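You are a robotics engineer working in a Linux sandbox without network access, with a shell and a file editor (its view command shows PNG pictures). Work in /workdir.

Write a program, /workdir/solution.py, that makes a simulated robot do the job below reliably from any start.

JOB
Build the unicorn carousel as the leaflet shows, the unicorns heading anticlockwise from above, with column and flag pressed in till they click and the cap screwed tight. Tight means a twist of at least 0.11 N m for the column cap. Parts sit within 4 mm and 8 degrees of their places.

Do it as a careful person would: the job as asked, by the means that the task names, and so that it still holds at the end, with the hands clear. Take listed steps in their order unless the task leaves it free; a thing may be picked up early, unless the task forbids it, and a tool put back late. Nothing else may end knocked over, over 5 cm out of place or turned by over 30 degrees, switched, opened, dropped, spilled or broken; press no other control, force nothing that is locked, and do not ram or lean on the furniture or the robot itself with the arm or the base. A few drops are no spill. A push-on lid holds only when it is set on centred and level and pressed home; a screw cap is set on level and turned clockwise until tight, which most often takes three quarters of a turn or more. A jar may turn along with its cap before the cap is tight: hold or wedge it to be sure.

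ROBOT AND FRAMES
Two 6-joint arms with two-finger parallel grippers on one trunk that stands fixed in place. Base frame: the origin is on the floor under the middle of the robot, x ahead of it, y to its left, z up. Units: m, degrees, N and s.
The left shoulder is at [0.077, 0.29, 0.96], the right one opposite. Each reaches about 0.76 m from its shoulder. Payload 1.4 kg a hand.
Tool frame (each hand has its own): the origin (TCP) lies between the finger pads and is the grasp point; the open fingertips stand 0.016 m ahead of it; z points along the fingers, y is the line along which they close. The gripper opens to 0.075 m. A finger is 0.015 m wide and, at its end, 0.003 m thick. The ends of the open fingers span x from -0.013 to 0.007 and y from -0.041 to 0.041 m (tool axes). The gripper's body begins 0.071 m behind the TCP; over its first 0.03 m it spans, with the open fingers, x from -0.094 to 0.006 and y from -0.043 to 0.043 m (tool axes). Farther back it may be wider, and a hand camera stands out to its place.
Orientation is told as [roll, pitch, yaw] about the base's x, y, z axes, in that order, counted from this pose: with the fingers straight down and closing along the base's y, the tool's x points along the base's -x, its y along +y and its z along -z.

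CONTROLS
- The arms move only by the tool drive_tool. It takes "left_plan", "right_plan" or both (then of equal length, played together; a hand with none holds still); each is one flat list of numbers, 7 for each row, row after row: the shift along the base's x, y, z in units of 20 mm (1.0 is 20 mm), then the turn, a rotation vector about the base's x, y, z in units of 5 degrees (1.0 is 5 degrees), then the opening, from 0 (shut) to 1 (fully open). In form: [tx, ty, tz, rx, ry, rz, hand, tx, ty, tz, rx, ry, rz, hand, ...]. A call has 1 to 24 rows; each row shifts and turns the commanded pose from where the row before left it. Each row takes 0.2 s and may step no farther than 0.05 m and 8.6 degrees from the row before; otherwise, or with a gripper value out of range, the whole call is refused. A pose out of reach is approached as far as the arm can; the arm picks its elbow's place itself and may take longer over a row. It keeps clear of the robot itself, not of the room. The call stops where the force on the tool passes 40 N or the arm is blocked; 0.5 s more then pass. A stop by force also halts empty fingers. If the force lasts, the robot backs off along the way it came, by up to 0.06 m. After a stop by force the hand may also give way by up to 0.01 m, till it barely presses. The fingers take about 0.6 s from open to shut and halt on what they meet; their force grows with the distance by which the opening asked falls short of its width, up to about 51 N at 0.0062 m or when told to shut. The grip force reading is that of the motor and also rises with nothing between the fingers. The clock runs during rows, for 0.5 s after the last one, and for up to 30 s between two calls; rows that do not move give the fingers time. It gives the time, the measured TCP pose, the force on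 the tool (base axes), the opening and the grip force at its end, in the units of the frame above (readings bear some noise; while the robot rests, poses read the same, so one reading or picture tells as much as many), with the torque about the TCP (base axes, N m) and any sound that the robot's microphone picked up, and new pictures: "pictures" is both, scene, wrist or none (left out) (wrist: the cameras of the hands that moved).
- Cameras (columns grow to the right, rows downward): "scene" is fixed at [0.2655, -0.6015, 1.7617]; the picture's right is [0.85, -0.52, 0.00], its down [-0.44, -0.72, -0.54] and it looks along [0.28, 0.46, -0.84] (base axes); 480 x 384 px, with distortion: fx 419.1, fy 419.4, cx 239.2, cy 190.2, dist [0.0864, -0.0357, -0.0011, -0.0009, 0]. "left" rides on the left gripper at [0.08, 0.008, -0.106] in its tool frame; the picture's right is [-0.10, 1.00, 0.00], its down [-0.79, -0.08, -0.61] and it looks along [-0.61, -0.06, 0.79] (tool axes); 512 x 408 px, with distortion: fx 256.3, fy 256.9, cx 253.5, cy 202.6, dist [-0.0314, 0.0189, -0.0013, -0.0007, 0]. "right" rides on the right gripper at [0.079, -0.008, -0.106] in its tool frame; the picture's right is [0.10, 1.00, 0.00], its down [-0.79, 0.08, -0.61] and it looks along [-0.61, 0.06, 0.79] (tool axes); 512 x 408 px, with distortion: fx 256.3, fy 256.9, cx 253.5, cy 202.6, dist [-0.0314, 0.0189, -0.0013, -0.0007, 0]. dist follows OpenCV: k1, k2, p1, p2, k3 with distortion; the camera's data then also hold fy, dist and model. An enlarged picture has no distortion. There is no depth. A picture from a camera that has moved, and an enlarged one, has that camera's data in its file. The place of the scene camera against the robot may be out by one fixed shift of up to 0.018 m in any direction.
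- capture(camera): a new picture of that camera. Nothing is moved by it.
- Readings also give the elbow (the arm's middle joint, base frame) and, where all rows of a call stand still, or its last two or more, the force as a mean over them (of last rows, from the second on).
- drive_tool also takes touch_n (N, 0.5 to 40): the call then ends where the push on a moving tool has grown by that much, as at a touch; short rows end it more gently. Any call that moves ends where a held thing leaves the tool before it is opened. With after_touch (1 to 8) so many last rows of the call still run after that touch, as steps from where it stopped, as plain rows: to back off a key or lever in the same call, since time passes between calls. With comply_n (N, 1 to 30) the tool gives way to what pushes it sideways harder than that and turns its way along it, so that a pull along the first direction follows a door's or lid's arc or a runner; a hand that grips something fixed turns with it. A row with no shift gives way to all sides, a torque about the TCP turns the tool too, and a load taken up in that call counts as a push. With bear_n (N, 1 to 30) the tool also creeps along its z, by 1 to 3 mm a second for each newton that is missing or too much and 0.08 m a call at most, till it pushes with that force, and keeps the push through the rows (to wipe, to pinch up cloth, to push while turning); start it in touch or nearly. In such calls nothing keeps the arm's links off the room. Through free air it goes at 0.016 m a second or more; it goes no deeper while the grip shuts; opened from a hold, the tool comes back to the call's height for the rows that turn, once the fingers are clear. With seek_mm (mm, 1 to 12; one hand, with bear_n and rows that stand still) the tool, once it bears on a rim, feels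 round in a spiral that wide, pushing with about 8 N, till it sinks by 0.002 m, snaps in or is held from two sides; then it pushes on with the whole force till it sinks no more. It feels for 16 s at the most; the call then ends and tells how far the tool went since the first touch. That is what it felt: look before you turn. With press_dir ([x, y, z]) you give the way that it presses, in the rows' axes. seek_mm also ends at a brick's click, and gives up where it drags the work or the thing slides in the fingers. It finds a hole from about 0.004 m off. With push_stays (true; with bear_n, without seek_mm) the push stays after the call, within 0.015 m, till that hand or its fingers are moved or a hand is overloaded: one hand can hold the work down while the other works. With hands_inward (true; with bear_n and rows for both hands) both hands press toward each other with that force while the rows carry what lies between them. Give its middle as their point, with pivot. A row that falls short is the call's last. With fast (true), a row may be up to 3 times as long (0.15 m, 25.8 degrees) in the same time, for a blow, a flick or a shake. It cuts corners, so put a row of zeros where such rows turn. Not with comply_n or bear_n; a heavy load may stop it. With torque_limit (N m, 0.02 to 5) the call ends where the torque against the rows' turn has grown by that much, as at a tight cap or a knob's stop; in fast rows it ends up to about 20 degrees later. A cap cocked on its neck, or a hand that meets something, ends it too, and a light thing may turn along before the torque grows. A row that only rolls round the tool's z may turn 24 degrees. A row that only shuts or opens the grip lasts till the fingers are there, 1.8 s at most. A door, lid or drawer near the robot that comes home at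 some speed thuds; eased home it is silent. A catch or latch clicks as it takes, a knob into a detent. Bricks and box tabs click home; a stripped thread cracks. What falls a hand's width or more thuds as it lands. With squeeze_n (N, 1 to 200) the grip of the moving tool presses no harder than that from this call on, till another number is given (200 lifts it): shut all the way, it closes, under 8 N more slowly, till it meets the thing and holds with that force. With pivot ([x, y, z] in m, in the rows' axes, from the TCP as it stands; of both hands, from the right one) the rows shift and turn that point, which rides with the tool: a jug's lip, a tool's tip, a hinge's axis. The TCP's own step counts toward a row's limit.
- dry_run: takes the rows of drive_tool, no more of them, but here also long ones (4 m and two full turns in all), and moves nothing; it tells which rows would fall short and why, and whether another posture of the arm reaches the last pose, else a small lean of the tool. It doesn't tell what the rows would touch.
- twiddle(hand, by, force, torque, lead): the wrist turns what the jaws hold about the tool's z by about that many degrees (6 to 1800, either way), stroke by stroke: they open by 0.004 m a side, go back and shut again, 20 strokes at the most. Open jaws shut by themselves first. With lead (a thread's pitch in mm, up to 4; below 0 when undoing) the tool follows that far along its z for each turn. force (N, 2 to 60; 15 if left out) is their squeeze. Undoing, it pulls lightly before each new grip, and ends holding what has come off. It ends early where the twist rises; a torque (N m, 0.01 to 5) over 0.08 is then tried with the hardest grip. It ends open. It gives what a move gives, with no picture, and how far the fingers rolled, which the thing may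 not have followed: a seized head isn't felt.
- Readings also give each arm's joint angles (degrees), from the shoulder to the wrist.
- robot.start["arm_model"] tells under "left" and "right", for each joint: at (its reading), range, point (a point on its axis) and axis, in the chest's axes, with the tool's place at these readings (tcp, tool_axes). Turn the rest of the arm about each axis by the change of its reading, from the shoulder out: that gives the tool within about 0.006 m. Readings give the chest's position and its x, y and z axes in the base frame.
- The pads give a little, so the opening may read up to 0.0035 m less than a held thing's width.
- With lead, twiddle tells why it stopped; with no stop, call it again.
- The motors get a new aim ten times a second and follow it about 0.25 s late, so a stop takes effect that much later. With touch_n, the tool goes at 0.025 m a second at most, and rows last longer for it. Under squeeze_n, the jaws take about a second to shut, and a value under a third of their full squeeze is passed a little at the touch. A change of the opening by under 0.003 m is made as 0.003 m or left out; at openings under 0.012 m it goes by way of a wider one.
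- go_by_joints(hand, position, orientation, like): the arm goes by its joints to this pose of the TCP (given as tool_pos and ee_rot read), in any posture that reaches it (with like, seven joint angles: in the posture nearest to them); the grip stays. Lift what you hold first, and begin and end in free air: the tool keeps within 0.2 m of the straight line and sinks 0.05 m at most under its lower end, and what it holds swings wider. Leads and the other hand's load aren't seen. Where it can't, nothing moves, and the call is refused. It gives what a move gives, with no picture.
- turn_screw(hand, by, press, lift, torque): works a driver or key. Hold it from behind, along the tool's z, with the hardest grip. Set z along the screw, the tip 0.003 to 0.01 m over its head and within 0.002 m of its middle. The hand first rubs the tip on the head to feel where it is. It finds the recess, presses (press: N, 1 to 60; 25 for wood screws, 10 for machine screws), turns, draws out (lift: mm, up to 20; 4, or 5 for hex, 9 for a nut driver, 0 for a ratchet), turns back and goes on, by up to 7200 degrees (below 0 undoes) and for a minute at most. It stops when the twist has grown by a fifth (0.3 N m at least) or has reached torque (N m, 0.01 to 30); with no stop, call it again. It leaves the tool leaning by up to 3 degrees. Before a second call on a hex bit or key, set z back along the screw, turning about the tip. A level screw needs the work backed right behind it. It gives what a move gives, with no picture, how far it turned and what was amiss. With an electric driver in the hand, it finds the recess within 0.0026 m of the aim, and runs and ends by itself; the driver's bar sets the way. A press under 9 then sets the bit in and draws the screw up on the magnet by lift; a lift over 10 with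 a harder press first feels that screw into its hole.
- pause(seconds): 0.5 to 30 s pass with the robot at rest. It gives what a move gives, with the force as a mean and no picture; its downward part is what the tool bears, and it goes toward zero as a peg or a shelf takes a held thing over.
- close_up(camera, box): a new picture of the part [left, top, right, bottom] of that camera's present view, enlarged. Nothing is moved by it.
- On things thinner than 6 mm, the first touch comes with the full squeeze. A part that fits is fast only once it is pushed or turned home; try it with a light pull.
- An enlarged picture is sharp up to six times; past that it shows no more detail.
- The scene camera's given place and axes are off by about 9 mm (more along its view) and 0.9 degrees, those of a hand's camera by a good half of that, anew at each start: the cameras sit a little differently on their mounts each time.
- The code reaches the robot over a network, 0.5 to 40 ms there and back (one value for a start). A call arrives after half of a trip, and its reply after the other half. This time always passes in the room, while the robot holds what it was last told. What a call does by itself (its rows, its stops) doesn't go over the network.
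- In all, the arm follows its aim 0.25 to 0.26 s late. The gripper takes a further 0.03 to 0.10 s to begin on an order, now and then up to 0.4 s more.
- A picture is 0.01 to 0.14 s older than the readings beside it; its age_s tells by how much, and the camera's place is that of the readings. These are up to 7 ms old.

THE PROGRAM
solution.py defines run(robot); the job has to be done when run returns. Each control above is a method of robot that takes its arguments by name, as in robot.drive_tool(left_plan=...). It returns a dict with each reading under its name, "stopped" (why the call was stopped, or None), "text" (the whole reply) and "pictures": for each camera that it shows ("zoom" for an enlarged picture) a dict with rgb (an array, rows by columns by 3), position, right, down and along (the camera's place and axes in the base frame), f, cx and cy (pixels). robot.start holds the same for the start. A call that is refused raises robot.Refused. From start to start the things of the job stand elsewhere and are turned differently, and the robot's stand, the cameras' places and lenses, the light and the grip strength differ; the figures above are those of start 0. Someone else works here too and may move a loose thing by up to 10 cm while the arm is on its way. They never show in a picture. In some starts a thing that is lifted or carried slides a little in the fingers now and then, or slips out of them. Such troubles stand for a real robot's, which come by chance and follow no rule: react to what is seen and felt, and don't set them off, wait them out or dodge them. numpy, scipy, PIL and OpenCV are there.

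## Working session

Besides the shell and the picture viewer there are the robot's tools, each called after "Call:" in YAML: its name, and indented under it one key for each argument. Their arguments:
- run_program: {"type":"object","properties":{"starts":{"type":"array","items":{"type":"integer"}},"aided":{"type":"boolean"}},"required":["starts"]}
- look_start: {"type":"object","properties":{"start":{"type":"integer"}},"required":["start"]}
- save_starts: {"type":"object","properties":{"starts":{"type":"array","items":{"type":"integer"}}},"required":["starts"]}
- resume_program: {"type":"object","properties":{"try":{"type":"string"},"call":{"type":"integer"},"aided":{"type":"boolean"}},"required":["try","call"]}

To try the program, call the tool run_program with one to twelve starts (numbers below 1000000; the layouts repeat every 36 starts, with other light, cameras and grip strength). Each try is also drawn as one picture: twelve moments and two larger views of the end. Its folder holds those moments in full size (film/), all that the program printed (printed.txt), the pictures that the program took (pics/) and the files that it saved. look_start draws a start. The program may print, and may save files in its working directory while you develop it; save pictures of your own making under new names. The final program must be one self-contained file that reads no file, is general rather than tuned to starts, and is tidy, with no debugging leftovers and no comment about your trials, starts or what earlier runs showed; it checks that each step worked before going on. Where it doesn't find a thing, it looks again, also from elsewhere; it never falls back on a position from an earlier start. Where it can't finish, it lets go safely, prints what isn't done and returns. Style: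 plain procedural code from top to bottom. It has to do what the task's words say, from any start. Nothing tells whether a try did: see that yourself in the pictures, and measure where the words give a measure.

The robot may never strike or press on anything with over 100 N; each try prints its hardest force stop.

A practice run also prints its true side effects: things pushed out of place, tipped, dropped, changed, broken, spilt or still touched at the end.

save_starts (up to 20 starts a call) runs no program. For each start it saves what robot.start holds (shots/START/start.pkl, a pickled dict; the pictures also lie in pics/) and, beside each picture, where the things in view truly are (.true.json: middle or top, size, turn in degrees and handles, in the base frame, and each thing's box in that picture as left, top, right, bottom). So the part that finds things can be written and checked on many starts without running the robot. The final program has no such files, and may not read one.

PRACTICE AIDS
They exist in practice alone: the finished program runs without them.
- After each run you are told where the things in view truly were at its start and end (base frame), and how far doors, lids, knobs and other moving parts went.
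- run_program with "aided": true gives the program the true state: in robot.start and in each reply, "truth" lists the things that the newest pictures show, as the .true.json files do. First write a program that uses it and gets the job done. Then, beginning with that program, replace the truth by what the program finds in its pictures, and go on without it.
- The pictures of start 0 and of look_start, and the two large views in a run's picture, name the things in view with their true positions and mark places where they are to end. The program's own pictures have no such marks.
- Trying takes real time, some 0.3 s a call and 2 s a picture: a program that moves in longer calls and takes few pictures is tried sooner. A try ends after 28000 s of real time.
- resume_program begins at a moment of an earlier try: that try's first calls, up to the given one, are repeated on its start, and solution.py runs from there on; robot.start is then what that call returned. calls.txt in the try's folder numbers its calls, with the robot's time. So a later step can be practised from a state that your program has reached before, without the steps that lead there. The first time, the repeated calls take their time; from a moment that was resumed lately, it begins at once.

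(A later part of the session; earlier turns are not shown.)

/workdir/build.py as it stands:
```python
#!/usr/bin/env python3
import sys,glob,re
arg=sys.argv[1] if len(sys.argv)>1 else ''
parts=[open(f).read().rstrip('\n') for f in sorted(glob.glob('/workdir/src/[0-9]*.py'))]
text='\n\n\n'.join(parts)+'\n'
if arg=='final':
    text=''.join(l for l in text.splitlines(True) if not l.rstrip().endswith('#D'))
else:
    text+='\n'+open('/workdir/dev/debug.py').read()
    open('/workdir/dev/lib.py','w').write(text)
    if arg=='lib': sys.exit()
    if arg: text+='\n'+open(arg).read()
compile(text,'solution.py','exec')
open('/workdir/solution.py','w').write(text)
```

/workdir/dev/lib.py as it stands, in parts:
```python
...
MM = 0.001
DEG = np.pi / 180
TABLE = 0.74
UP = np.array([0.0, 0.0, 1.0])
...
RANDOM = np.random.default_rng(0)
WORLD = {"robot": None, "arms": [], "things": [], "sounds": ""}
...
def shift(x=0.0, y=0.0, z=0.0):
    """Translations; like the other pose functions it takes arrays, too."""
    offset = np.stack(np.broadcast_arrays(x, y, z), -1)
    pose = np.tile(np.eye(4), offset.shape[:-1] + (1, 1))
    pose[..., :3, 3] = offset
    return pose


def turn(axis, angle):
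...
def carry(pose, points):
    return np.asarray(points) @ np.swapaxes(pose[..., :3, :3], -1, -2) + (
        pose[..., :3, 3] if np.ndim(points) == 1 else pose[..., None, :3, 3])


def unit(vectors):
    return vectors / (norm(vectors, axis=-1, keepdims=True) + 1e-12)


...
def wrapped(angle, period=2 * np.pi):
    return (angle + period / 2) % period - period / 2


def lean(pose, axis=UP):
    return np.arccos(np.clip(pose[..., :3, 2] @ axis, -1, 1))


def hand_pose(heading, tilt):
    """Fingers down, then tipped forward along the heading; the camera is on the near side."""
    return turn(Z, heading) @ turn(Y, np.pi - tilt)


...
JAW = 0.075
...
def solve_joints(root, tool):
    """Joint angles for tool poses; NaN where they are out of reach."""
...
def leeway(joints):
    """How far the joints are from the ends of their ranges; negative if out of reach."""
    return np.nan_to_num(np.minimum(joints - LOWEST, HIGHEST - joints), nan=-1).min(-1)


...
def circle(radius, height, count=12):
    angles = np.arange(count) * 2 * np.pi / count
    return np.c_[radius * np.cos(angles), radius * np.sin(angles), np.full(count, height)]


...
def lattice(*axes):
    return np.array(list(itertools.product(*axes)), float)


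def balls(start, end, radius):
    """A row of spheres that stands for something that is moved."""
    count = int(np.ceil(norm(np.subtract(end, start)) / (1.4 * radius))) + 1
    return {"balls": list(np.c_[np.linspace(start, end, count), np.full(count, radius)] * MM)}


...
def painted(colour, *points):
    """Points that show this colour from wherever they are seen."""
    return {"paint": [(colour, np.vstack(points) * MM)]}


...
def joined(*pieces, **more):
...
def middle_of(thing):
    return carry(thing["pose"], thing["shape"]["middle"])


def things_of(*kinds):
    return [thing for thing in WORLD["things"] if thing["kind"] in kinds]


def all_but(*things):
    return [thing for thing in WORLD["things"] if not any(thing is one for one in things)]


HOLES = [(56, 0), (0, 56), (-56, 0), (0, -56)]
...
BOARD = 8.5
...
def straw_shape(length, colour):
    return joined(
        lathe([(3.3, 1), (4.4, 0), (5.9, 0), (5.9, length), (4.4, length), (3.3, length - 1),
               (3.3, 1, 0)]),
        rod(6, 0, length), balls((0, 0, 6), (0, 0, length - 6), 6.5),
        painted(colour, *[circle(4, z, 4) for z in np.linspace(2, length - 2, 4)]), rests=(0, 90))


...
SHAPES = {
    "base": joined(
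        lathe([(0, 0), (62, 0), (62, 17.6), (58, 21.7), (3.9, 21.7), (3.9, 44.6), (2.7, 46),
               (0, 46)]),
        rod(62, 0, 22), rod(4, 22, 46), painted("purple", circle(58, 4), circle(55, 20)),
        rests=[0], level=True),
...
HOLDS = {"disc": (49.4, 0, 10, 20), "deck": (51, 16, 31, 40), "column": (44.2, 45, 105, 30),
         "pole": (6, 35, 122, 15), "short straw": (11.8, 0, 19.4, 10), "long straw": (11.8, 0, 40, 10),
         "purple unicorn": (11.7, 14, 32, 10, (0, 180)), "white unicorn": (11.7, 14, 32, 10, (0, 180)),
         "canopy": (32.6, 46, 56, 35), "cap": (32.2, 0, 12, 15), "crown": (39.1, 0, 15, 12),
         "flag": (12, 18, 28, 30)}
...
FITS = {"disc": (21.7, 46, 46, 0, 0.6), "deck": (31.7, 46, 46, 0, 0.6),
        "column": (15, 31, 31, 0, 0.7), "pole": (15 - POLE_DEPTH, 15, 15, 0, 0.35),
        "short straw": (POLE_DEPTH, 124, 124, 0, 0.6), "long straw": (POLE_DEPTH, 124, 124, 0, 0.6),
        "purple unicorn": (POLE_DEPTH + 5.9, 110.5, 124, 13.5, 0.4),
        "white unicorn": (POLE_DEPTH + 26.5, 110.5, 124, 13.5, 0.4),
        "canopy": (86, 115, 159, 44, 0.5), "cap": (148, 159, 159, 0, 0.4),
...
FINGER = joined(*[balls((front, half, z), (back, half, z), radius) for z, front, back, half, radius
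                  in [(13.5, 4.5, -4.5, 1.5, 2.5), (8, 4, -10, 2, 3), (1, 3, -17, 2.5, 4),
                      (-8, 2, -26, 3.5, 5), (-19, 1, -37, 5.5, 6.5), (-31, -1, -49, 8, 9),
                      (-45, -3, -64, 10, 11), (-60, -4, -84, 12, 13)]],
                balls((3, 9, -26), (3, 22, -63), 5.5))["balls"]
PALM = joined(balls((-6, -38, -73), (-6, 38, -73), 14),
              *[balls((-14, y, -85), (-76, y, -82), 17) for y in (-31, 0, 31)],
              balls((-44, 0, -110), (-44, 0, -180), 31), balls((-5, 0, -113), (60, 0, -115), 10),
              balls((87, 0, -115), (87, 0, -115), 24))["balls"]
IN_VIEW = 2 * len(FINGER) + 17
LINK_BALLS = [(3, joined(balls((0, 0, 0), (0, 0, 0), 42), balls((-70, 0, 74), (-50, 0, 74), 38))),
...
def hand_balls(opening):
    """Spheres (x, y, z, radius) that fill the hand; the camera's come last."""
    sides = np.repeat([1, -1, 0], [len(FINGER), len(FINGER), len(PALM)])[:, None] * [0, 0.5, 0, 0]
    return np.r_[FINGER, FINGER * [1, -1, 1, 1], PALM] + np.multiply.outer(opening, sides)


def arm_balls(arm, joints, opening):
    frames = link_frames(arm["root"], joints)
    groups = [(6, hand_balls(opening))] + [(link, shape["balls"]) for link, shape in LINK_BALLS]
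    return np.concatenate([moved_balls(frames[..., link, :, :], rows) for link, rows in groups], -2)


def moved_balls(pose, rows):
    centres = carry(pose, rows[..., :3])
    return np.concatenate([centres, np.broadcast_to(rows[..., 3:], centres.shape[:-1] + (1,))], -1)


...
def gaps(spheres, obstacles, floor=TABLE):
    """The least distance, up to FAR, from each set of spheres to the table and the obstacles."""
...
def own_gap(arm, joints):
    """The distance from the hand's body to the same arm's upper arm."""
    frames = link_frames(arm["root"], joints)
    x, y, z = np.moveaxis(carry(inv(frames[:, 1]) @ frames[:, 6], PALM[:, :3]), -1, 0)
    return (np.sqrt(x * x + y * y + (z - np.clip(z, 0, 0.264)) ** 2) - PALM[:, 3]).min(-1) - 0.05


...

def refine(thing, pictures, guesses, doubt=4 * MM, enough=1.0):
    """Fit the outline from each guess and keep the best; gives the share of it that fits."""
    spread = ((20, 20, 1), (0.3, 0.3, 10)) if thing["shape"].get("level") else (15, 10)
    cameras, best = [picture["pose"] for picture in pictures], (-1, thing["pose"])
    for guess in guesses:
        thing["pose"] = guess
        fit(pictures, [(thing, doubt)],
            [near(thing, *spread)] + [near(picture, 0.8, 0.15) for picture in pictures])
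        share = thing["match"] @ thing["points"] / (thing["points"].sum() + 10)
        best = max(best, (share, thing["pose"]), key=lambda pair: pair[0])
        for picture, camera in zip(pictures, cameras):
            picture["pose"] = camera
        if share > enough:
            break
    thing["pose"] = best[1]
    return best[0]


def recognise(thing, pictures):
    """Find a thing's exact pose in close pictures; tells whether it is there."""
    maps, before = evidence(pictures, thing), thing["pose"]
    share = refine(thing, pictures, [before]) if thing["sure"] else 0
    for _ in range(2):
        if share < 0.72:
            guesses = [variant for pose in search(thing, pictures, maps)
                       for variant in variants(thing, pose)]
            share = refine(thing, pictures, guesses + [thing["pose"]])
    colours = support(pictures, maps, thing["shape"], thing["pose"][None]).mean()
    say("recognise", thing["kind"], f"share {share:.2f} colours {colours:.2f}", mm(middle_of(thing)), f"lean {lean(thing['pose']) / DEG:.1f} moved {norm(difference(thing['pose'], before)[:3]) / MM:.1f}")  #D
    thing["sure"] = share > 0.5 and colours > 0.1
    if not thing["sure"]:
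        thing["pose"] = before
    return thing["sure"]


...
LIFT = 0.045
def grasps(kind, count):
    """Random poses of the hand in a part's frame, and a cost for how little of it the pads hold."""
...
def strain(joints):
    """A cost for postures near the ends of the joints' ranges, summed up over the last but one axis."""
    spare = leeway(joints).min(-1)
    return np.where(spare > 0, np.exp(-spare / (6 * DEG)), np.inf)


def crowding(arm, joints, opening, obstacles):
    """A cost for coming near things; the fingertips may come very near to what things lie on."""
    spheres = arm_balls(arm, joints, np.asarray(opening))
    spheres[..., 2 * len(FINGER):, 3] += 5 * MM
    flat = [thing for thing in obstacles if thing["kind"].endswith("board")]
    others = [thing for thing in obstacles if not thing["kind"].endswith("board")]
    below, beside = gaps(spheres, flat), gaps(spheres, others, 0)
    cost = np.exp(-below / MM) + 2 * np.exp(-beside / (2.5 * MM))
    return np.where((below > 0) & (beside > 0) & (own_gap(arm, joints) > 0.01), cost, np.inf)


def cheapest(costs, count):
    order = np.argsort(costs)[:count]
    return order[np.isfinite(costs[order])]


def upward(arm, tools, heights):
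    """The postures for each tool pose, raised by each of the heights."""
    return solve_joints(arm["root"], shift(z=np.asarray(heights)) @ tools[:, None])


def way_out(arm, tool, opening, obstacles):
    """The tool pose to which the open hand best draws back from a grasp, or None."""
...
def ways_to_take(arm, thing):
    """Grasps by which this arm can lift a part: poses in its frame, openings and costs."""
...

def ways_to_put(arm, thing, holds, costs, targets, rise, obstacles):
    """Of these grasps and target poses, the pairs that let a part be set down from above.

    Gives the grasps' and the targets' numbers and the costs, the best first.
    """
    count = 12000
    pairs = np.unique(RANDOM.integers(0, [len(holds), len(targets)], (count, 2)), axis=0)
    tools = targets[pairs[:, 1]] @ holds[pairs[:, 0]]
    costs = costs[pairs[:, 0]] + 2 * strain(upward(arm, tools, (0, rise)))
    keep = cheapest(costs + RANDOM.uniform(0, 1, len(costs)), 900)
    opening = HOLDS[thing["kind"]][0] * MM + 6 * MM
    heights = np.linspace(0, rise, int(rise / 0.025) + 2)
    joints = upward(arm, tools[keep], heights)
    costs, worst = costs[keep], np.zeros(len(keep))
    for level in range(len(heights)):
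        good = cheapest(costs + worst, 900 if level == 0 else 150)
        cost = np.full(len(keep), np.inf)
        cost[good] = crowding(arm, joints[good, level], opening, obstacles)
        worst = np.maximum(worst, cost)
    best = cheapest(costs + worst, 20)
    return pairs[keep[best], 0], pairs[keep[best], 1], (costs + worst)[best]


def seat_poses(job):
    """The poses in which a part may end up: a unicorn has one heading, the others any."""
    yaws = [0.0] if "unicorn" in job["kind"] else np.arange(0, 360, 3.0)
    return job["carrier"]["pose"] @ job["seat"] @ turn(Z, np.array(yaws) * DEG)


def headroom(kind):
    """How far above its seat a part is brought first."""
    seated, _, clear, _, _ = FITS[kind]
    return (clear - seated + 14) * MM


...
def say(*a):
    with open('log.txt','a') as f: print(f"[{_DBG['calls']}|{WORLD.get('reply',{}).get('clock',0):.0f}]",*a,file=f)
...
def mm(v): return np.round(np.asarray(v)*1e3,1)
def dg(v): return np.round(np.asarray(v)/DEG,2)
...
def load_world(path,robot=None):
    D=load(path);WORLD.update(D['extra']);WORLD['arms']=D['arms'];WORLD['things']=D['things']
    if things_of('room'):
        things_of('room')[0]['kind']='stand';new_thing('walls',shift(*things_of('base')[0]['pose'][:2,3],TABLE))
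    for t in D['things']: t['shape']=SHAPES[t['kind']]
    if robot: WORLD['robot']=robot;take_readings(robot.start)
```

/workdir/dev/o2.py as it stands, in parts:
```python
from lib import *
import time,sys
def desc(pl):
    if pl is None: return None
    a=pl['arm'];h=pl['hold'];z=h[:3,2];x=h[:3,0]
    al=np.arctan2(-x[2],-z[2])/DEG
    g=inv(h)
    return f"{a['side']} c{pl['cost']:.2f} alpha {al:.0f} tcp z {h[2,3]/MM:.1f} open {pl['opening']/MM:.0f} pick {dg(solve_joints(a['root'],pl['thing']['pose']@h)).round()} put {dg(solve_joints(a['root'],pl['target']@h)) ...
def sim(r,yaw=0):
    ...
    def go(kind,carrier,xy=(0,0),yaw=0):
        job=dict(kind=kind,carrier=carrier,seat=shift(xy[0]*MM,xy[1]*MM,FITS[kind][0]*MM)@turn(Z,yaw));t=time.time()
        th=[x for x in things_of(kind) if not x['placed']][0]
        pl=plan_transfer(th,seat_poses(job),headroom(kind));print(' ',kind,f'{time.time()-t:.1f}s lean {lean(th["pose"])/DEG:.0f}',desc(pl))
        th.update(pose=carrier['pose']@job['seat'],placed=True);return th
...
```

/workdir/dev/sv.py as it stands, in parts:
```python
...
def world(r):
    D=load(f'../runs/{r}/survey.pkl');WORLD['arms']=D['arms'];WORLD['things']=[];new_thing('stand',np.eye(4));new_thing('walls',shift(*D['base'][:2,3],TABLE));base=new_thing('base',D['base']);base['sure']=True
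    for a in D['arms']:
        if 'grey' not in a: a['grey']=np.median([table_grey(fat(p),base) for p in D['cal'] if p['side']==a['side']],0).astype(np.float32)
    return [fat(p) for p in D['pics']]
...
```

View /tmp/a.png

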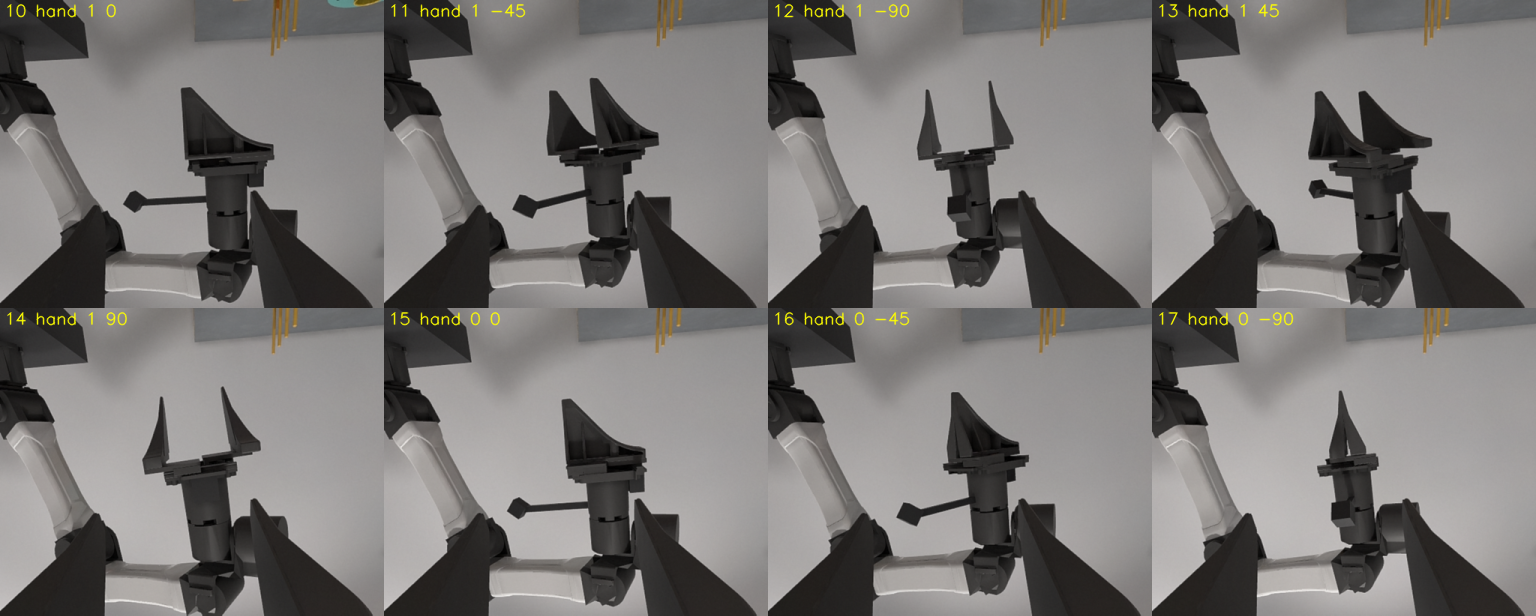

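```bash
cd /workdir; python3 - <<'E'
def sub(path,a,b):
    s=open(path).read(); assert s.count(a)==1,(path,a,s.count(a)); open(path,'w').write(s.replace(a,b))
sub('src/50_room.py','''PALM = joined(balls((-6, -38, -73), (-6, 38, -73), 14),
              *[balls((-14, y, -85), (-76, y, -82), 17) for y in (-31, 0, 31)],
''','''PALM = joined(balls((-4, -28, -76), (-4, 28, -76), 11),
              *[balls((-2, y, -76), (-86, y, -76), 9) for y in (-36, 36)],
              *[balls((-14, y, -86), (-76, y, -84), 17) for y in (-28, 0, 28)],
''')
sub('src/50_room.py','IN_VIEW = 2 * len(FINGER) + 17','IN_VIEW = 2 * len(FINGER) + 33')
sub('src/70_search.py','''def recognise(thing, pictures):''','''def lay_down(thing, pictures):
    """Move a loose thing along the line of sight till it rests on the table or on a board."""
    corners = carry(thing["pose"], thing["shape"]["corners"])
    ground = np.full(len(corners), TABLE)
    for board in things_of("pole board", "unicorn board"):
        on_it = (abs(carry(inv(board["pose"]), corners)[:, :2]) < [0.138, 0.133]).all(1)
        ground[on_it] += BOARD * MM
    gap = (corners[:, 2] - ground).min()
    flat = abs(wrapped(lean(thing["pose"]), 90 * DEG)) < 3 * DEG or thing["kind"] == "flag"
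    if -5 * MM < gap < (4 * MM if flat else 0):
        sight = sum(unit(picture["pose"][:3, 3] - middle_of(thing)) for picture in pictures)
        step = sight / max(sight[2], 0.5 * norm(sight))
        thing["pose"] = shift(-gap * step[0], -gap * step[1], -gap) @ thing["pose"]
    say("gap", mm(gap))  #D


def recognise(thing, pictures):''')
sub('src/70_search.py','''    if not thing["sure"]:
        thing["pose"] = before
''','''    if thing["sure"]:
        lay_down(thing, pictures)
    else:
        thing["pose"] = before
''')
s=open('src/75_plans.py').read()
a=s.index('def ways_to_put');b=s.index('def seat_poses')
s=s[:a]+'''def ways_to_put(arm, kind, holds, costs, goal, obstacles):
    """Of these grasps and the goal's poses, the pairs that let a part be set down from above.

    Gives the grasp's and the pose's number, the height of letting go and the cost; best first.
    """
    pairs = np.unique(RANDOM.integers(0, [len(holds), len(goal["poses"])], (12000, 2)), axis=0)
    tools = goal["poses"][pairs[:, 1]] @ holds[pairs[:, 0]]
    costs = costs[pairs[:, 0]] + 2 * strain(upward(arm, tools, (0, goal["rise"])))
    keep = cheapest(costs + RANDOM.uniform(0, 1, len(costs)), 600)
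    heights = np.linspace(0, goal["rise"], int(goal["rise"] / 0.015) + 2)
    joints, costs = upward(arm, tools[keep], heights), costs[keep]
    crowds = np.full(joints.shape[:2], np.inf)
    last = np.searchsorted(heights, goal["drop"], "right") - 1
    for level in [*range(last, len(heights)), *range(last)]:
        good = cheapest(costs + (level != last) * np.nan_to_num(crowds[:, last], posinf=99),
                        600 if level == last else 120)
        crowds[good, level] = crowding(arm, joints[good, level], (HOLDS[kind][0] + 6) * MM, obstacles)
    totals = np.maximum.accumulate(crowds[:, ::-1], axis=1)[:, ::-1] + heights / 0.025
    stops = totals[:, :last + 1].argmin(1)
    costs = costs + totals[:, :last + 1].min(1)
    return [(*pairs[keep[i]], heights[stops[i]], costs[i]) for i in cheapest(costs, 20)]


def goal_for(job):
    """The poses in which a part may end up, and from how high it comes and may be let go."""
    seated, _, clear, _, _ = FITS[job["kind"]]
    yaws = np.zeros(1) if "unicorn" in job["kind"] else np.arange(0, 360, 3.0)
    return {"poses": job["carrier"]["pose"] @ job["seat"] @ turn(Z, yaws * DEG),
            "rise": (clear - seated + 14) * MM, "drop": 0.05 * (job["carrier"]["kind"] == "pole")}


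def plan_transfer(thing, goal):
    """The best way to take a part and to set it down at the goal, or None."""
    plans = []
    for arm in WORLD["arms"]:
        holds, openings, costs = ways_to_take(arm, thing)
        if not len(holds):
            continue
        for i, j, drop, cost in ways_to_put(arm, thing["kind"], holds, costs, goal, all_but(thing)):
            if way_out(arm, thing["pose"] @ holds[i], openings[i], WORLD["things"]) is not None:
                plans.append({"arm": arm, "thing": thing, "hold": holds[i], "opening": openings[i],
                              "target": goal["poses"][j], "drop": drop, "cost": cost})
                break
    return min(plans, key=lambda plan: plan["cost"], default=None)
'''
s=s.replace('spheres[..., 2 * len(FINGER):, 3] += 5 * MM','spheres[..., 2 * len(FINGER):, 3] += 3 * MM')
open('src/75_plans.py','w').write(s)
sub('dev/o2.py','seat_poses(job),headroom(kind))','goal_for(job))')
sub('dev/o2.py',"c{pl['cost']:.2f}","c{pl['cost']:.2f} drop {pl['drop']/MM:.0f}")
sub('dev/o2.py',"    def go(","""    for t in WORLD['things']:
        if t['kind'] in HOLDS and t['kind']!='pole' and 'unicorn' not in t['kind']: lay_down(t,[dict(pose=shift(z=1)@t['pose'])])
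    def go(""")
sub('dev/o2.py',"import time,sys","import time,sys,lib\nlib.say=lambda *a:None")
E
./build.py lib; ./py -c "
from lib import *
print(len(FINGER),len(PALM),PALM[30:36]/MM)"; ./py o2.py 019_start5 019_start0 019_start3 | grep -v " pole "
```

```text
48 43 [[ -34.67   28.    -85.33   17.  ]
 [ -55.33   28.    -84.67   17.  ]
 [ -76.     28.    -84.     17.  ]
 [ -44.      0.   -110.     31.  ]
 [ -44.      0.   -145.     31.  ]
 [ -44.      0.   -180.     31.  ]]
019_start5 [477.4 -11.6 740. ]
  disc 0.3s lean 1 right c1.40 drop 0 alpha 40 tcp z 18.7 open 65 pick [-34.  40. 113. -11. -13. -16.] put [ 30.  44.  99.   1. -17. -20.]
  deck 0.2s lean 0 right c0.33 drop 0 alpha 45 tcp z 34.5 open 67 pick [-18.  57.  74.  19. -34. -42.] put [ 28.  39. 103.  -2. -22. -22.]
  column 0.1s lean 91 None
  short straw 1.0s lean 1 right c1.77 drop 0 alpha -34 tcp z 19.9 open 22 pick [  41.   41.  121.   12.   33. -102.] put [ 17.  67.  54.  51. -34. 106.]
  long straw 0.6s lean 0 left c0.52 drop 0 alpha 49 tcp z 30.8 open 28 pick [-27.  66.  61.   6.  16.  13.] put [-25.  32. 113.  -6.  29.  29.]
  short straw 0.3s lean 1 right c1.24 drop 14 alpha 39 tcp z 19.2 open 28 pick [16. 64. 66. 12. -6. -7.] put [ 42.  33. 110.   3.  17.  25.]
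  long straw 0.7s lean 0 right c0.53 drop 0 alpha 43 tcp z 33.6 open 28 pick [ -8.  41. 102.  31.  42.  79.] put [ 19.  38.  98.  18. -36. -48.]
  purple unicorn 1.4s lean 0 None
  white unicorn 0.9s lean 0 left c1.83 drop 28 alpha 30 tcp z 32.8 open 28 pick [-14.  14. 145.  -8.  -4.  -7.] put [-37.  36.  89.  30. -16. -32.]
  purple unicorn 0.8s lean 0 None
  white unicorn 0.8s lean 0 None
  canopy 0.3s lean 4 left c1.03 drop 0 alpha 34 tcp z 63.9 open 49 pick [ -0.  53.  68.  43. -25. -53.] put [-39.  33.  75.  38.  -0.  -1.]
  cap 1.0s lean 1 right c0.56 drop 0 alpha 41 tcp z 15.7 open 48 pick [ 55.  44. 102.  -7.  -8.  -8.] put [33. 26. 87. 27. -2. -0.]
  crown 0.4s lean 0 right c1.35 drop 0 alpha 44 tcp z 18.6 open 49 pick [  8.  66.  58.  58. -45. -92.] put [33. 24. 95. 18. -3. -1.]
  flag 0.1s lean 101 None
019_start0 [586.4 -30.9 740. ]
  disc 0.3s lean 0 right c2.08 drop 0 alpha 35 tcp z 18.5 open 55 pick [10. 67. 53. 27. 10. 15.] put [29. 59. 66. 20.  1.  2.]
  deck 0.2s lean 0 right c0.35 drop 0 alpha 51 tcp z 32.3 open 67 pick [-8. 74. 45. 12. 14. 11.] put [31. 49. 90. -8. 11.  9.]
  column 0.6s lean 91 right c0.99 drop 0 alpha 88 tcp z 98.2 open 60 pick [ 25.  60.  63.  62.  -4. -23.] put [ 42.  51. 100. -57.  54.   3.]
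  short straw 0.5s lean 1 None
  long straw 0.5s lean 87 right c1.59 drop 14 alpha 68 tcp z 14.6 open 22 pick [  2.  67.  58.  57. -19.  94.] put [ 43.  57.  86. -22.  40.  21.]
  short straw 0.7s lean 0 right c0.67 drop 0 alpha 47 tcp z 21.0 open 28 pick [-29.  26. 139.  -9. -41. -55.] put [ 31.  40. 102.  -8.   1.   1.]
  long straw 1.1s lean 0 right c0.51 drop 0 alpha 54 tcp z 34.6 open 28 pick [ 14.  30. 135. -24. -40. -38.] put [ 25.  41. 101. -15.   7.   6.]
  purple unicorn 0.9s lean 0 None
  white unicorn 0.9s lean 0 left c0.71 drop 0 alpha 51 tcp z 30.4 open 28 pick [-14.  34. 129. -31. -14. -12.] put [-33.  49.  79.   8. -25. -23.]
  purple unicorn 0.8s lean 0 None
  white unicorn 0.8s lean 0 None
  canopy 0.2s lean 5 left c1.01 drop 0 alpha 62 tcp z 60.5 open 49 pick [ -0.  58.  76.  -5. -31. -25.] put [-32.  39.  84.  -4.   2.   0.]
  cap 0.5s lean 0 right c0.80 drop 0 alpha 45 tcp z 17.7 open 48 pick [59. 55. 83.  4. 24. 28.] put [28. 41. 63. 31. -1. -0.]
  crown 0.5s lean 16 left c1.07 drop 0 alpha 63 tcp z 18.9 open 55 pick [ -1.  38. 120. -11. -40. -55.] put [-33.  39.  84.  -5.  -3.  -2.]
  flag 0.1s lean 97 None
019_start3 [365.9 -35.1 740. ]
  disc 0.4s lean 1 right c1.41 drop 0 alpha 0 tcp z 18.9 open 65 pick [-38.  38. 109.  35.   1. -71.] put [ 47.  44.  92.  45.  -1. -79.]
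  deck 0.3s lean 0 right c0.29 drop 0 alpha 26 tcp z 34.3 open 67 pick [-12.  42.  95.  29.  22.  55.] put [ 37.  30. 109.  21. -18. -39.]
  column 0.7s lean 91 None
  short straw 1.1s lean 0 right c0.84 drop 0 alpha -24 tcp z 22.1 open 28 pick [ 21.  38. 121.  43. -13.  31.] put [ 22.  46.  90.  42. -25.  98.]
  long straw 1.2s lean 0 left c0.71 drop 0 alpha 55 tcp z 35.7 open 28 pick [-60.  29. 146. -49.   5.   2.] put [-29.  24. 127.  -4.  46.  47.]
  short straw 0.9s lean 0 left c0.98 drop 0 alpha 52 tcp z 19.7 open 28 pick [-68.  55.  88. -14.  -8.  -7.] put [-48.  22. 138. -28.  22.  17.]
  long straw 1.1s lean 0 right c0.58 drop 0 alpha -31 tcp z 31.4 open 28 pick [ -6.  31. 138.  34. -22.  43.] put [ 15.  35. 111.  35. -31.  90.]
  purple unicorn 1.1s lean 0 None
  white unicorn 1.0s lean 0 left c2.40 drop 43 alpha 14 tcp z 29.3 open 28 pick [-11.  13. 142.  12.  -1.  -7.] put [-44.  34.  91.  45.  -9. -42.]
  purple unicorn 0.8s lean 0 None
  white unicorn 0.7s lean 0 None
  canopy 0.3s lean 6 left c1.15 drop 0 alpha 44 tcp z 61.9 open 49 pick [22. 44. 90. 47. 48. 84.] put [-49.  12. 111.  14.   2.   1.]
  cap 0.6s lean 1 left c0.70 drop 0 alpha 40 tcp z 17.5 open 48 pick [ -1.  41. 105.  22.  39.  70.] put [-49.  13. 102.  25.   2.   1.]
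  crown 0.6s lean 0 left c0.96 drop 0 alpha 45 tcp z 18.6 open 55 pick [-30.  69.  52.  39.  42.  62.] put [-44.  12. 110.  16.  16.  15.]
  flag 0.2s lean 97 None
```

```bash
cd /workdir; cat > dev/o1.py <<'E'
from lib import *
import lib
lib.say=print
for r,kind in [('019_start0','flag'),('019_start3','flag'),('019_start5','flag'),('019_start5','column'),('019_start3','column')]:
    load_world(f'../runs/{r}/world.pkl');thing=things_of(kind)[0];lay_down(thing,[dict(pose=shift(z=1)@thing['pose'])]);print(r,kind,mm(thing['pose'][:3,3]),thing['pose'][:3,2],thing['pose'][:3,0])
    for arm in WORLD['arms']:
        width = HOLDS[thing["kind"]][0] * MM
        poses, costs = grasps(thing["kind"], 12000)
        tools = thing["pose"] @ poses
        costs += 4 * tools[:, 2, 1] ** 2 + strain(upward(arm, tools, (0, LIFT)));n0=np.isfinite(costs).sum()
        tips = carry(tools, [(7 * MM, 0, 0.016), (-4 * MM, 0, 0.016), (0.087, 0, -0.115)])[..., 2]
        costs[(tips < TABLE + np.array([0, 0, 0.028])).any(1)] = np.inf
        keep = cheapest(costs + RANDOM.uniform(0, 1.5, len(costs)), 1200);n1=len(keep)
        shut = gaps(moved_balls(tools[keep], hand_balls(width + 8 * MM)), [thing], 0) if n1 else np.zeros(0)
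        keep=keep[shut>.5*MM]
        if len(keep):
            J=solve_joints(arm['root'],tools[keep]);S=arm_balls(arm,J,width+6*MM)
            print(arm['side'],n0,n1,len(keep),{t['kind']:int((g<0).sum()) for t in all_but(thing) for g in [gaps(S,[t],0)] if (g<0).any()},(gaps(S,[])<0).sum())
        else: print(arm['side'],n0,n1,0)
E
./py o1.py
```

```text
gap -0.1
019_start0 flag [553.7 168.2 758.4] [ 0.99 -0.02 -0.12] [ 0.01  1.   -0.09]
left 3 3 1 {'canopy': 1, 'unicorn board': 1, 'purple unicorn': 1} 1
right 86 42 42 {'base': 5, 'unicorn board': 42, 'purple unicorn': 1} 39
gap -3.4
019_start3 flag [249.2 429.5 749.5] [-0.85  0.52 -0.12] [-0.51 -0.86 -0.06]
left 2333 947 262 {'stand': 166, 'white unicorn': 6} 231
right 0 0 0
gap -0.6
019_start5 flag [591.2  89.8 754.9] [ 0.82  0.54 -0.2 ] [-0.56  0.82 -0.11]
left 409 245 78 {'stand': 2, 'canopy': 33, 'unicorn board': 78} 74
right 0 0 0
gap -1.0
019_start5 column [ 507.7 -258.5  772.6] [ 1.   -0.03 -0.02] [0.03 1.   0.01]
left 3 3 3 {'stand': 2, 'base': 1, 'pole board': 3, 'crown': 3, 'short straw': 1} 3
right 10 10 10 {'deck': 1, 'pole board': 3, 'pole': 4} 1
gap 7.3
019_start3 column [ 320.5 -189.9  770.8] [-0.77 -0.63 -0.01] [ 0.63 -0.77 -0.08]
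left 1044 1012 988 {'stand': 956, 'pole board': 791, 'long straw': 672, 'short straw': 295} 590
right 1928 1200 1192 {'stand': 814, 'deck': 4, 'pole board': 746, 'pole': 418, 'long straw': 117, 'short straw': 100} 404
```

```bash
cd /workdir; python3 - <<'E'
def sub(path,a,b):
    s=open(path).read(); assert s.count(a)==1,(path,a,s.count(a)); open(path,'w').write(s.replace(a,b))
sub('src/70_search.py','''def lay_down(thing, pictures):
    """Move a loose thing along the line of sight till it rests on the table or on a board."""
    corners = carry(thing["pose"], thing["shape"]["corners"])
    ground = np.full(len(corners), TABLE)
    for board in things_of("pole board", "unicorn board"):
        on_it = (abs(carry(inv(board["pose"]), corners)[:, :2]) < [0.138, 0.133]).all(1)
        ground[on_it] += BOARD * MM
    gap = (corners[:, 2] - ground).min()
''','''def ground_under(points):
    """The height of the table or the board below each point."""
    on_board = [(abs(carry(inv(board["pose"]), points)[..., :2]) < [0.139, 0.134]).all(-1)
                for board in things_of("pole board", "unicorn board")]
    return TABLE + BOARD * MM * np.any(on_board, axis=0)


def lay_down(thing, pictures):
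    """Move a loose thing along the line of sight till it rests on the table or on a board."""
    corners = carry(thing["pose"], thing["shape"]["corners"])
    gap = (corners[:, 2] - ground_under(corners)).min()
''')
sub('src/70_search.py','''def refine(thing, pictures, guesses, doubt=4 * MM, enough=1.0):
    """Fit the outline from each guess and keep the best; gives the share of it that fits."""
    spread = ((20, 20, 1), (0.3, 0.3, 10)) if thing["shape"].get("level") else (15, 10)
''','''def refine(thing, pictures, guesses, doubt=4 * MM, spread=(15, 10)):
    """Fit the outline from each guess and keep the best; gives the share of it that fits."""
    if thing["shape"].get("level"):
        spread = (20, 20, 1), (0.3, 0.3, 10)
''')
sub('src/70_search.py','''        if share > enough:
            break
''','')
sub('src/45_parts.py','''        painted(colour, *[circle(4, z, 4) for z in np.linspace(2, length - 2, 4)]), rests=(0, 90))''','''        painted(colour, *[circle(4, z, 4) for z in np.linspace(2, length - 2, 4)]), rests=(0, 90))''')
E
cat > src/75_plans.py <<'E'
# ------------------------------------------------------------------------------ planning grasps

LIFT = 0.045


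def grasps(kind, count):
    """Random poses of the hand in a part's frame, and a cost for how little of it the pads hold."""
    _, low, high, _, *sides = HOLDS[kind]
    around = RANDOM.choice(sides[0], count) if sides else RANDOM.uniform(0, 360, count)
    poses = (shift(z=RANDOM.uniform(low, high, count) * MM)
             @ hand_pose(around * DEG, RANDOM.uniform(-180, 180, count) * DEG)
             @ shift(RANDOM.uniform(-3, 8, count) * MM, 0, RANDOM.triangular(-13, -13, 6, count) * MM))
    axis = lattice([0], [0], np.linspace(low, high, 25)) * MM
    x, _, z = np.moveaxis(carry(inv(poses), axis) / MM, -1, 0)
    held = ((x < 6) & (z < 15) & (z > -12) & (x > z - 19) & (x > -16)).mean(1) * (high - low)
    return poses, 3 * np.maximum(1 - held / min(high - low, 16), 0) ** 2 + 9 * (held < 4)


def upward(arm, tools, heights):
    """The postures for each tool pose, raised by each of the heights."""
    return solve_joints(arm["root"], shift(z=np.asarray(heights)) @ tools[:, None])


def strain(arm, tools, rise, low=0.0):
    """A quick cost for tool poses that are reached from above: joint ranges, slope and table."""
    corners = [(7, 0, 16), (-4, 0, 16), (-92, 0, -60), (-44, 0, -190), (87, 0, -115)]
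    heights = carry(tools, np.array(corners) * MM)[..., 2] + low - TABLE
    good = (heights > np.array([0, 0, 15, 35, 28]) * MM).all(1) & (abs(tools[:, 2, 1]) < 0.45)
    spare = np.full(len(tools), -1.0)
    spare[good] = leeway(upward(arm, tools[good], (0, rise))).min(1)
    return np.where(spare > 0, np.exp(-spare / (6 * DEG)) + 4 * tools[:, 2, 1] ** 2, np.inf)


def crowding(arm, joints, opening, obstacles):
    """A cost for coming near things; the fingertips may come very near to what things lie on."""
    spheres = arm_balls(arm, joints, opening)
    spheres[..., 2 * len(FINGER):, 3] += 3 * MM
    flat = [thing for thing in obstacles if thing["kind"].endswith("board")]
    others = [thing for thing in obstacles if not thing["kind"].endswith("board")]
    below, beside = gaps(spheres, flat), gaps(spheres, others, 0)
    cost = np.exp(-abs(below) / MM) + 2 * np.exp(-abs(beside) / (2.5 * MM))
    return np.where((below > 0) & (beside > 0) & (own_gap(arm, joints) > 0.01), cost, np.inf)


def cheapest(costs, count):
    order = np.argsort(costs)[:count]
    return order[np.isfinite(costs[order])]


def way_out(arm, tool, opening, obstacles):
    """The tool pose to which the open hand best draws back from a grasp, or None."""
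    share = np.array([0, 0.35, 0.65, 1])[:, None]
    steps = unit(share * UP - (1 - share) * tool[:3, 2])[:, None] * np.arange(10)[:, None] * 0.008
    poses = shift(*np.moveaxis(steps, -1, 0)) @ tool
    joints = solve_joints(arm["root"], poses)
    free = gaps(arm_balls(arm, np.nan_to_num(joints), opening), obstacles)
    good = np.cumprod((leeway(joints) > -2 * DEG) & (free > np.minimum(free[:, :1], 2 * MM) - MM), 1)
    scores = np.where(good, np.minimum(free, 0.016) - 0.0002 * abs(np.arange(10) - 5), -1)
    scores += 0.5 * np.minimum(free[:, 1:4], 6 * MM).mean(1, keepdims=True)
    best = np.unravel_index(scores.argmax(), scores.shape)
    return poses[best] if good[best] and free[best] > 6 * MM else None


def fitting_grasps(kind, count=3000):
    """Grasps in which the hand meets the part only with its pads."""
    if "grasps" not in SHAPES[kind]:
        poses, costs = grasps(kind, 4 * count)
        keep = cheapest(costs + RANDOM.uniform(0, 1.5, len(costs)), 2 * count)
        free = gaps(moved_balls(poses[keep], hand_balls((HOLDS[kind][0] + 8) * MM)),
                    [{"shape": SHAPES[kind], "pose": np.eye(4)}], -1)
        good = free > 0.5 * MM
        SHAPES[kind]["grasps"] = poses[keep[good]], costs[keep[good]] + np.exp(-free[good] / MM)
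    poses, costs = SHAPES[kind]["grasps"]
    if kind == "flag" or "unicorn" in kind:
        return poses, costs
    chosen = RANDOM.integers(0, len(poses), 8 * count)
    return turn(Z, RANDOM.uniform(0, 360, len(chosen)) * DEG) @ poses[chosen], costs[chosen]


def ways_to_take(arm, thing):
    """Grasps by which this arm can lift a part: poses in its frame, openings and costs."""
    holds, costs = fitting_grasps(thing["kind"], 12000 if thing["kind"] == "flag" else 3000)
    tools = thing["pose"] @ holds
    costs = costs + strain(arm, tools, LIFT)
    keep = cheapest(costs + RANDOM.uniform(0, 2, len(costs)), 900)
    spare = RANDOM.choice([3 * MM, 5 * MM, 8 * MM, 8 * MM], len(keep))
    openings = np.minimum(HOLDS[thing["kind"]][0] * MM + 2 * spare, JAW)
    costs = costs[keep] + 1.5 * np.exp(-spare / (3 * MM))
    joints = upward(arm, tools[keep], (0, 0.02, LIFT))
    for level in range(3):
        good = np.isfinite(costs)
        costs[good] += crowding(arm, joints[good, level], openings[good], all_but(thing)) / (1 + level)
    best = cheapest(costs, 500)
    return holds[keep[best]], openings[best], costs[best]


def ways_to_put(arm, kind, holds, costs, goal, obstacles, count=20):
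    """Of these grasps and the goal's poses, the pairs that let a part be set down from above.

    Gives the grasp's and the pose's number, the height of letting go and the cost; best first.
    """
    pairs = np.unique(RANDOM.integers(0, [len(holds), len(goal["poses"])], (20000, 2)), axis=0)
    tools = goal["poses"][pairs[:, 1]] @ holds[pairs[:, 0]]
    costs = (costs[pairs[:, 0]] + goal["costs"][pairs[:, 1]]
             + 2 * strain(arm, tools, goal["rise"], goal["drop"]))
    keep = cheapest(costs + RANDOM.uniform(0, 1, len(costs)), 600)
    heights = np.linspace(0, goal["rise"], int(goal["rise"] / 0.015) + 2)
    joints, costs = upward(arm, tools[keep], heights), costs[keep]
    crowds = np.full(joints.shape[:2], np.inf)
    last = np.searchsorted(heights, goal["drop"], "right") - 1
    crowds[:, last] = crowding(arm, joints[:, last], (HOLDS[kind][0] + 6) * MM, obstacles)
    good = cheapest(costs + crowds[:, last], 120)
    for level in set(range(len(heights))) - {last}:
        crowds[good, level] = crowding(arm, joints[good, level], (HOLDS[kind][0] + 6) * MM, obstacles)
    totals = (np.maximum.accumulate(crowds[:, ::-1], axis=1)[:, ::-1] + heights / 0.025)[:, :last + 1]
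    costs = costs + totals.min(1)
    return [(*pairs[keep[i]], heights[totals[i].argmin()], costs[i]) for i in cheapest(costs, count)]


def goal_for(job):
    """The poses in which a part may end up, and from how high it comes and may be let go."""
    seated, _, clear, _, _ = FITS[job["kind"]]
    yaws = np.zeros(1) if "unicorn" in job["kind"] else np.arange(0, 360, 3.0)
    return {"poses": job["carrier"]["pose"] @ job["seat"] @ turn(Z, yaws * DEG), "costs": 0 * yaws,
            "rise": (clear - seated + 14) * MM, "drop": 0.05 * (job["carrier"]["kind"] == "pole")}


def plan_transfer(thing, goal):
    """The best way to take a part and to set it down at the goal, or None."""
    plans = []
    for arm in WORLD["arms"]:
        holds, openings, costs = ways_to_take(arm, thing)
        if not len(holds):
            continue
        for i, j, _, cost in ways_to_put(arm, thing["kind"], holds, costs, goal, all_but(thing)):
            if way_out(arm, thing["pose"] @ holds[i], openings[i], WORLD["things"]) is not None:
                plans.append({"arm": arm, "thing": thing, "hold": holds[i], "opening": openings[i],
                              "target": goal["poses"][j], "cost": cost})
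                break
    return min(plans, key=lambda plan: plan["cost"], default=None)


def free_places(thing, count=1500):
    """Random poses in which a part would rest between or on the boards, clear of everything."""
    shape = thing["shape"]
    boards = np.array([board["pose"][:2, 3] for board in things_of("pole board", "unicorn board")])
    low, high = np.array([boards[:, 0].mean() - 0.14, boards[:, 1].min() - 0.1]), boards.max(0) + 0.1
    spin = RANDOM.uniform(0, 360, count) * (thing["kind"] != "flag" and "unicorn" not in thing["kind"])
    poses = (shift(*RANDOM.uniform(low, high, (count, 2)).T) @ turn(Z, RANDOM.uniform(0, 7, count))
             @ turn(X, RANDOM.choice(shape["rests"][:2], count) * DEG) @ turn(Z, spin * DEG)
             @ shift(*-shape["middle"]))
    corners = carry(poses, shape["corners"])
    ground = ground_under(corners + 0.012 * unit(corners - corners.mean(1, keepdims=True)))
    poses[:, 2, 3] += ground.max(1) - corners[..., 2].min(1) + MM
    good = (np.ptp(ground, axis=1) == 0) & (corners[..., 0].min(1) > low[0] - 0.02)
    raised = moved_balls(shift(z=0.012) @ poses, shape["balls"])
    flat = [one for one in all_but(thing) if one["kind"].endswith("board")]
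    good &= gaps(raised, flat) > 0.008
    return poses[good & (gaps(raised, all_but(thing, *flat), 0) > 0.025)]


def stopover(thing, goal):
    """As a goal, the places on the table from which a part could best be taken to its goal."""
    places = free_places(thing)
    totals = np.full(len(places), 6.0)
    holds, costs = fitting_grasps(thing["kind"])
    for arm in WORLD["arms"]:
        for i, _, _, cost in ways_to_put(arm, thing["kind"], holds, costs, goal, all_but(thing), 120):
            totals = np.minimum(totals, cost + strain(arm, places @ holds[i], LIFT))
    return {"poses": places, "costs": totals, "rise": LIFT, "drop": 0}
E
cat > dev/o2.py <<'E'
from lib import *
import time,sys,lib
lib.say=lambda *a:None
def desc(pl):
    if pl is None: return None
    a=pl['arm'];h=pl['hold'];z=h[:3,2];x=h[:3,0]
    al=np.arctan2(-x[2],-z[2])/DEG
    return f"{a['side'][0]} c{pl['cost']:.2f} al {al:.0f} z {h[2,3]/MM:.0f} op {pl['opening']/MM:.0f}"+(f" pick {dg(solve_joints(a['root'],pl['thing']['pose']@h)).round()} put {dg(solve_joints(a['root'],pl['target']@h)).round()}" if V else '')
V=0
def sim(r,yaw=0):
    load_world(f'../runs/{r}/world.pkl');base=things_of('base')[0];print(r,mm(base['pose'][:3,3]))
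    for t in WORLD['things']:
        if t['kind'] in HOLDS and t['kind']!='pole' and 'unicorn' not in t['kind']: lay_down(t,[dict(pose=shift(z=1)@t['pose'])])
    def go(kind,carrier,xy=(0,0),yaw=0):
        job=dict(kind=kind,carrier=carrier,seat=shift(xy[0]*MM,xy[1]*MM,FITS[kind][0]*MM)@turn(Z,yaw));t=time.time()
        th=[x for x in things_of(kind) if not x['placed']][0];s=''
        for k in range(4):
            pl=plan_transfer(th,goal_for(job));s+=f' lean {lean(th["pose"])/DEG:.0f} {desc(pl)}'
            if pl or 'unicorn' in kind: break
            pl=plan_transfer(th,stopover(th,goal_for(job)));s+=f' | via {desc(pl)}'
            if not pl: break
            th['pose']=pl['target'];s+=f' at {mm(middle_of(th))} |'
        print(' ',kind,f'{time.time()-t:.1f}s',s)
        th.update(pose=carrier['pose']@job['seat'],placed=True);return th
    go('disc',base);deck=go('deck',base,yaw=yaw);col=go('column',deck)
    P=[go('pole',deck,h,np.pi/2*(k+1)) for k,h in enumerate(HOLES)]
    for k,p in enumerate(P): go(['short straw','long straw'][k%2],p)
    for k,p in enumerate(P): go(['purple unicorn','white unicorn'][k%2],p)
    go('canopy',col);cap=go('cap',col);go('crown',col);go('flag',cap)
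if __name__=='__main__':
    for r in sys.argv[1:]: sim(r)
E
./build.py lib; ./py o2.py 019_start5 019_start0 019_start3 | grep -v " pole \|unicorn"
```

```text
019_start5 [477.4 -11.6 740. ]
  disc 0.6s  lean 1 r c1.55 al 48 z 18 op 65
  deck 0.9s  lean 0 r c0.29 al 38 z 33 op 67
  column 1.8s  lean 91 None | via r c1.70 al 109 z 82 op 60 at [ 539.3 -369.4  771.7] | lean 90 r c0.40 al 80 z 58 op 60
  short straw 0.9s  lean 1 l c2.79 al 48 z 21 op 28
  long straw 0.7s  lean 0 l c0.54 al 46 z 35 op 28
  short straw 0.3s  lean 1 r c1.24 al 40 z 20 op 28
  long straw 0.6s  lean 0 r c0.52 al 45 z 35 op 28
  canopy 1.2s  lean 4 l c0.86 al 45 z 63 op 49
  cap 1.0s  lean 1 r c0.55 al 41 z 16 op 48
  crown 0.5s  lean 0 r c0.96 al 42 z 19 op 55
  flag 2.3s  lean 101 None | via None
019_start0 [586.4 -30.9 740. ]
  disc 0.2s  lean 0 r c1.95 al 40 z 17 op 59
  deck 0.3s  lean 0 r c0.33 al 52 z 32 op 67
  column 0.4s  lean 91 r c0.81 al 89 z 99 op 60
  short straw 4.7s  lean 1 None | via r c6.23 al 30 z 21 op 28 at [ 577.9 -313.   759.2] | lean 0 None | via r c6.22 al 40 z 18 op 28 at [ 631.2 -330.3  759.2] | lean 0 None | via r c6.22 al 44 z 18 op 28 at [ 606.7 -328.5  759.2] | lean 0 None | via r c6.19 al 43 z 18 op 28 at [ 479.  -394.4  759.2] |
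  long straw 0.4s  lean 87 r c1.52 al 77 z 28 op 22
  short straw 0.7s  lean 0 r c0.84 al 45 z 19 op 28
  long straw 1.0s  lean 0 r c0.51 al 45 z 32 op 28
  canopy 0.5s  lean 5 l c0.89 al 59 z 62 op 49
  cap 0.3s  lean 0 r c0.84 al 46 z 17 op 48
  crown 0.4s  lean 16 l c0.93 al 58 z 18 op 55
  flag 1.1s  lean 97 None | via l c0.83 al 114 z 17 op 22 at [497.9 222.2 755.6] | lean 95 l c0.52 al 92 z 24 op 28
019_start3 [365.9 -35.1 740. ]
  disc 0.3s  lean 1 r c1.38 al -2 z 20 op 65
  deck 0.6s  lean 0 r c0.28 al 40 z 34 op 67
  column 0.5s  lean 91 r c3.66 al -72 z 58 op 54
  short straw 0.8s  lean 0 r c0.98 al -27 z 20 op 28
  long straw 0.9s  lean 0 r c0.83 al 47 z 35 op 22
  short straw 0.8s  lean 0 l c0.68 al 48 z 21 op 28
  long straw 1.0s  lean 0 r c0.57 al -30 z 28 op 28
  canopy 0.7s  lean 6 l c0.86 al 45 z 63 op 49
  cap 0.5s  lean 1 l c0.75 al 22 z 19 op 48
  crown 0.5s  lean 0 r c0.93 al 21 z 20 op 55
  flag 1.1s  lean 97 None | via l c1.84 al -122 z 21 op 18 at [452.7 320.3 755.6] | lean 95 l c0.65 al 92 z 24 op 28
```

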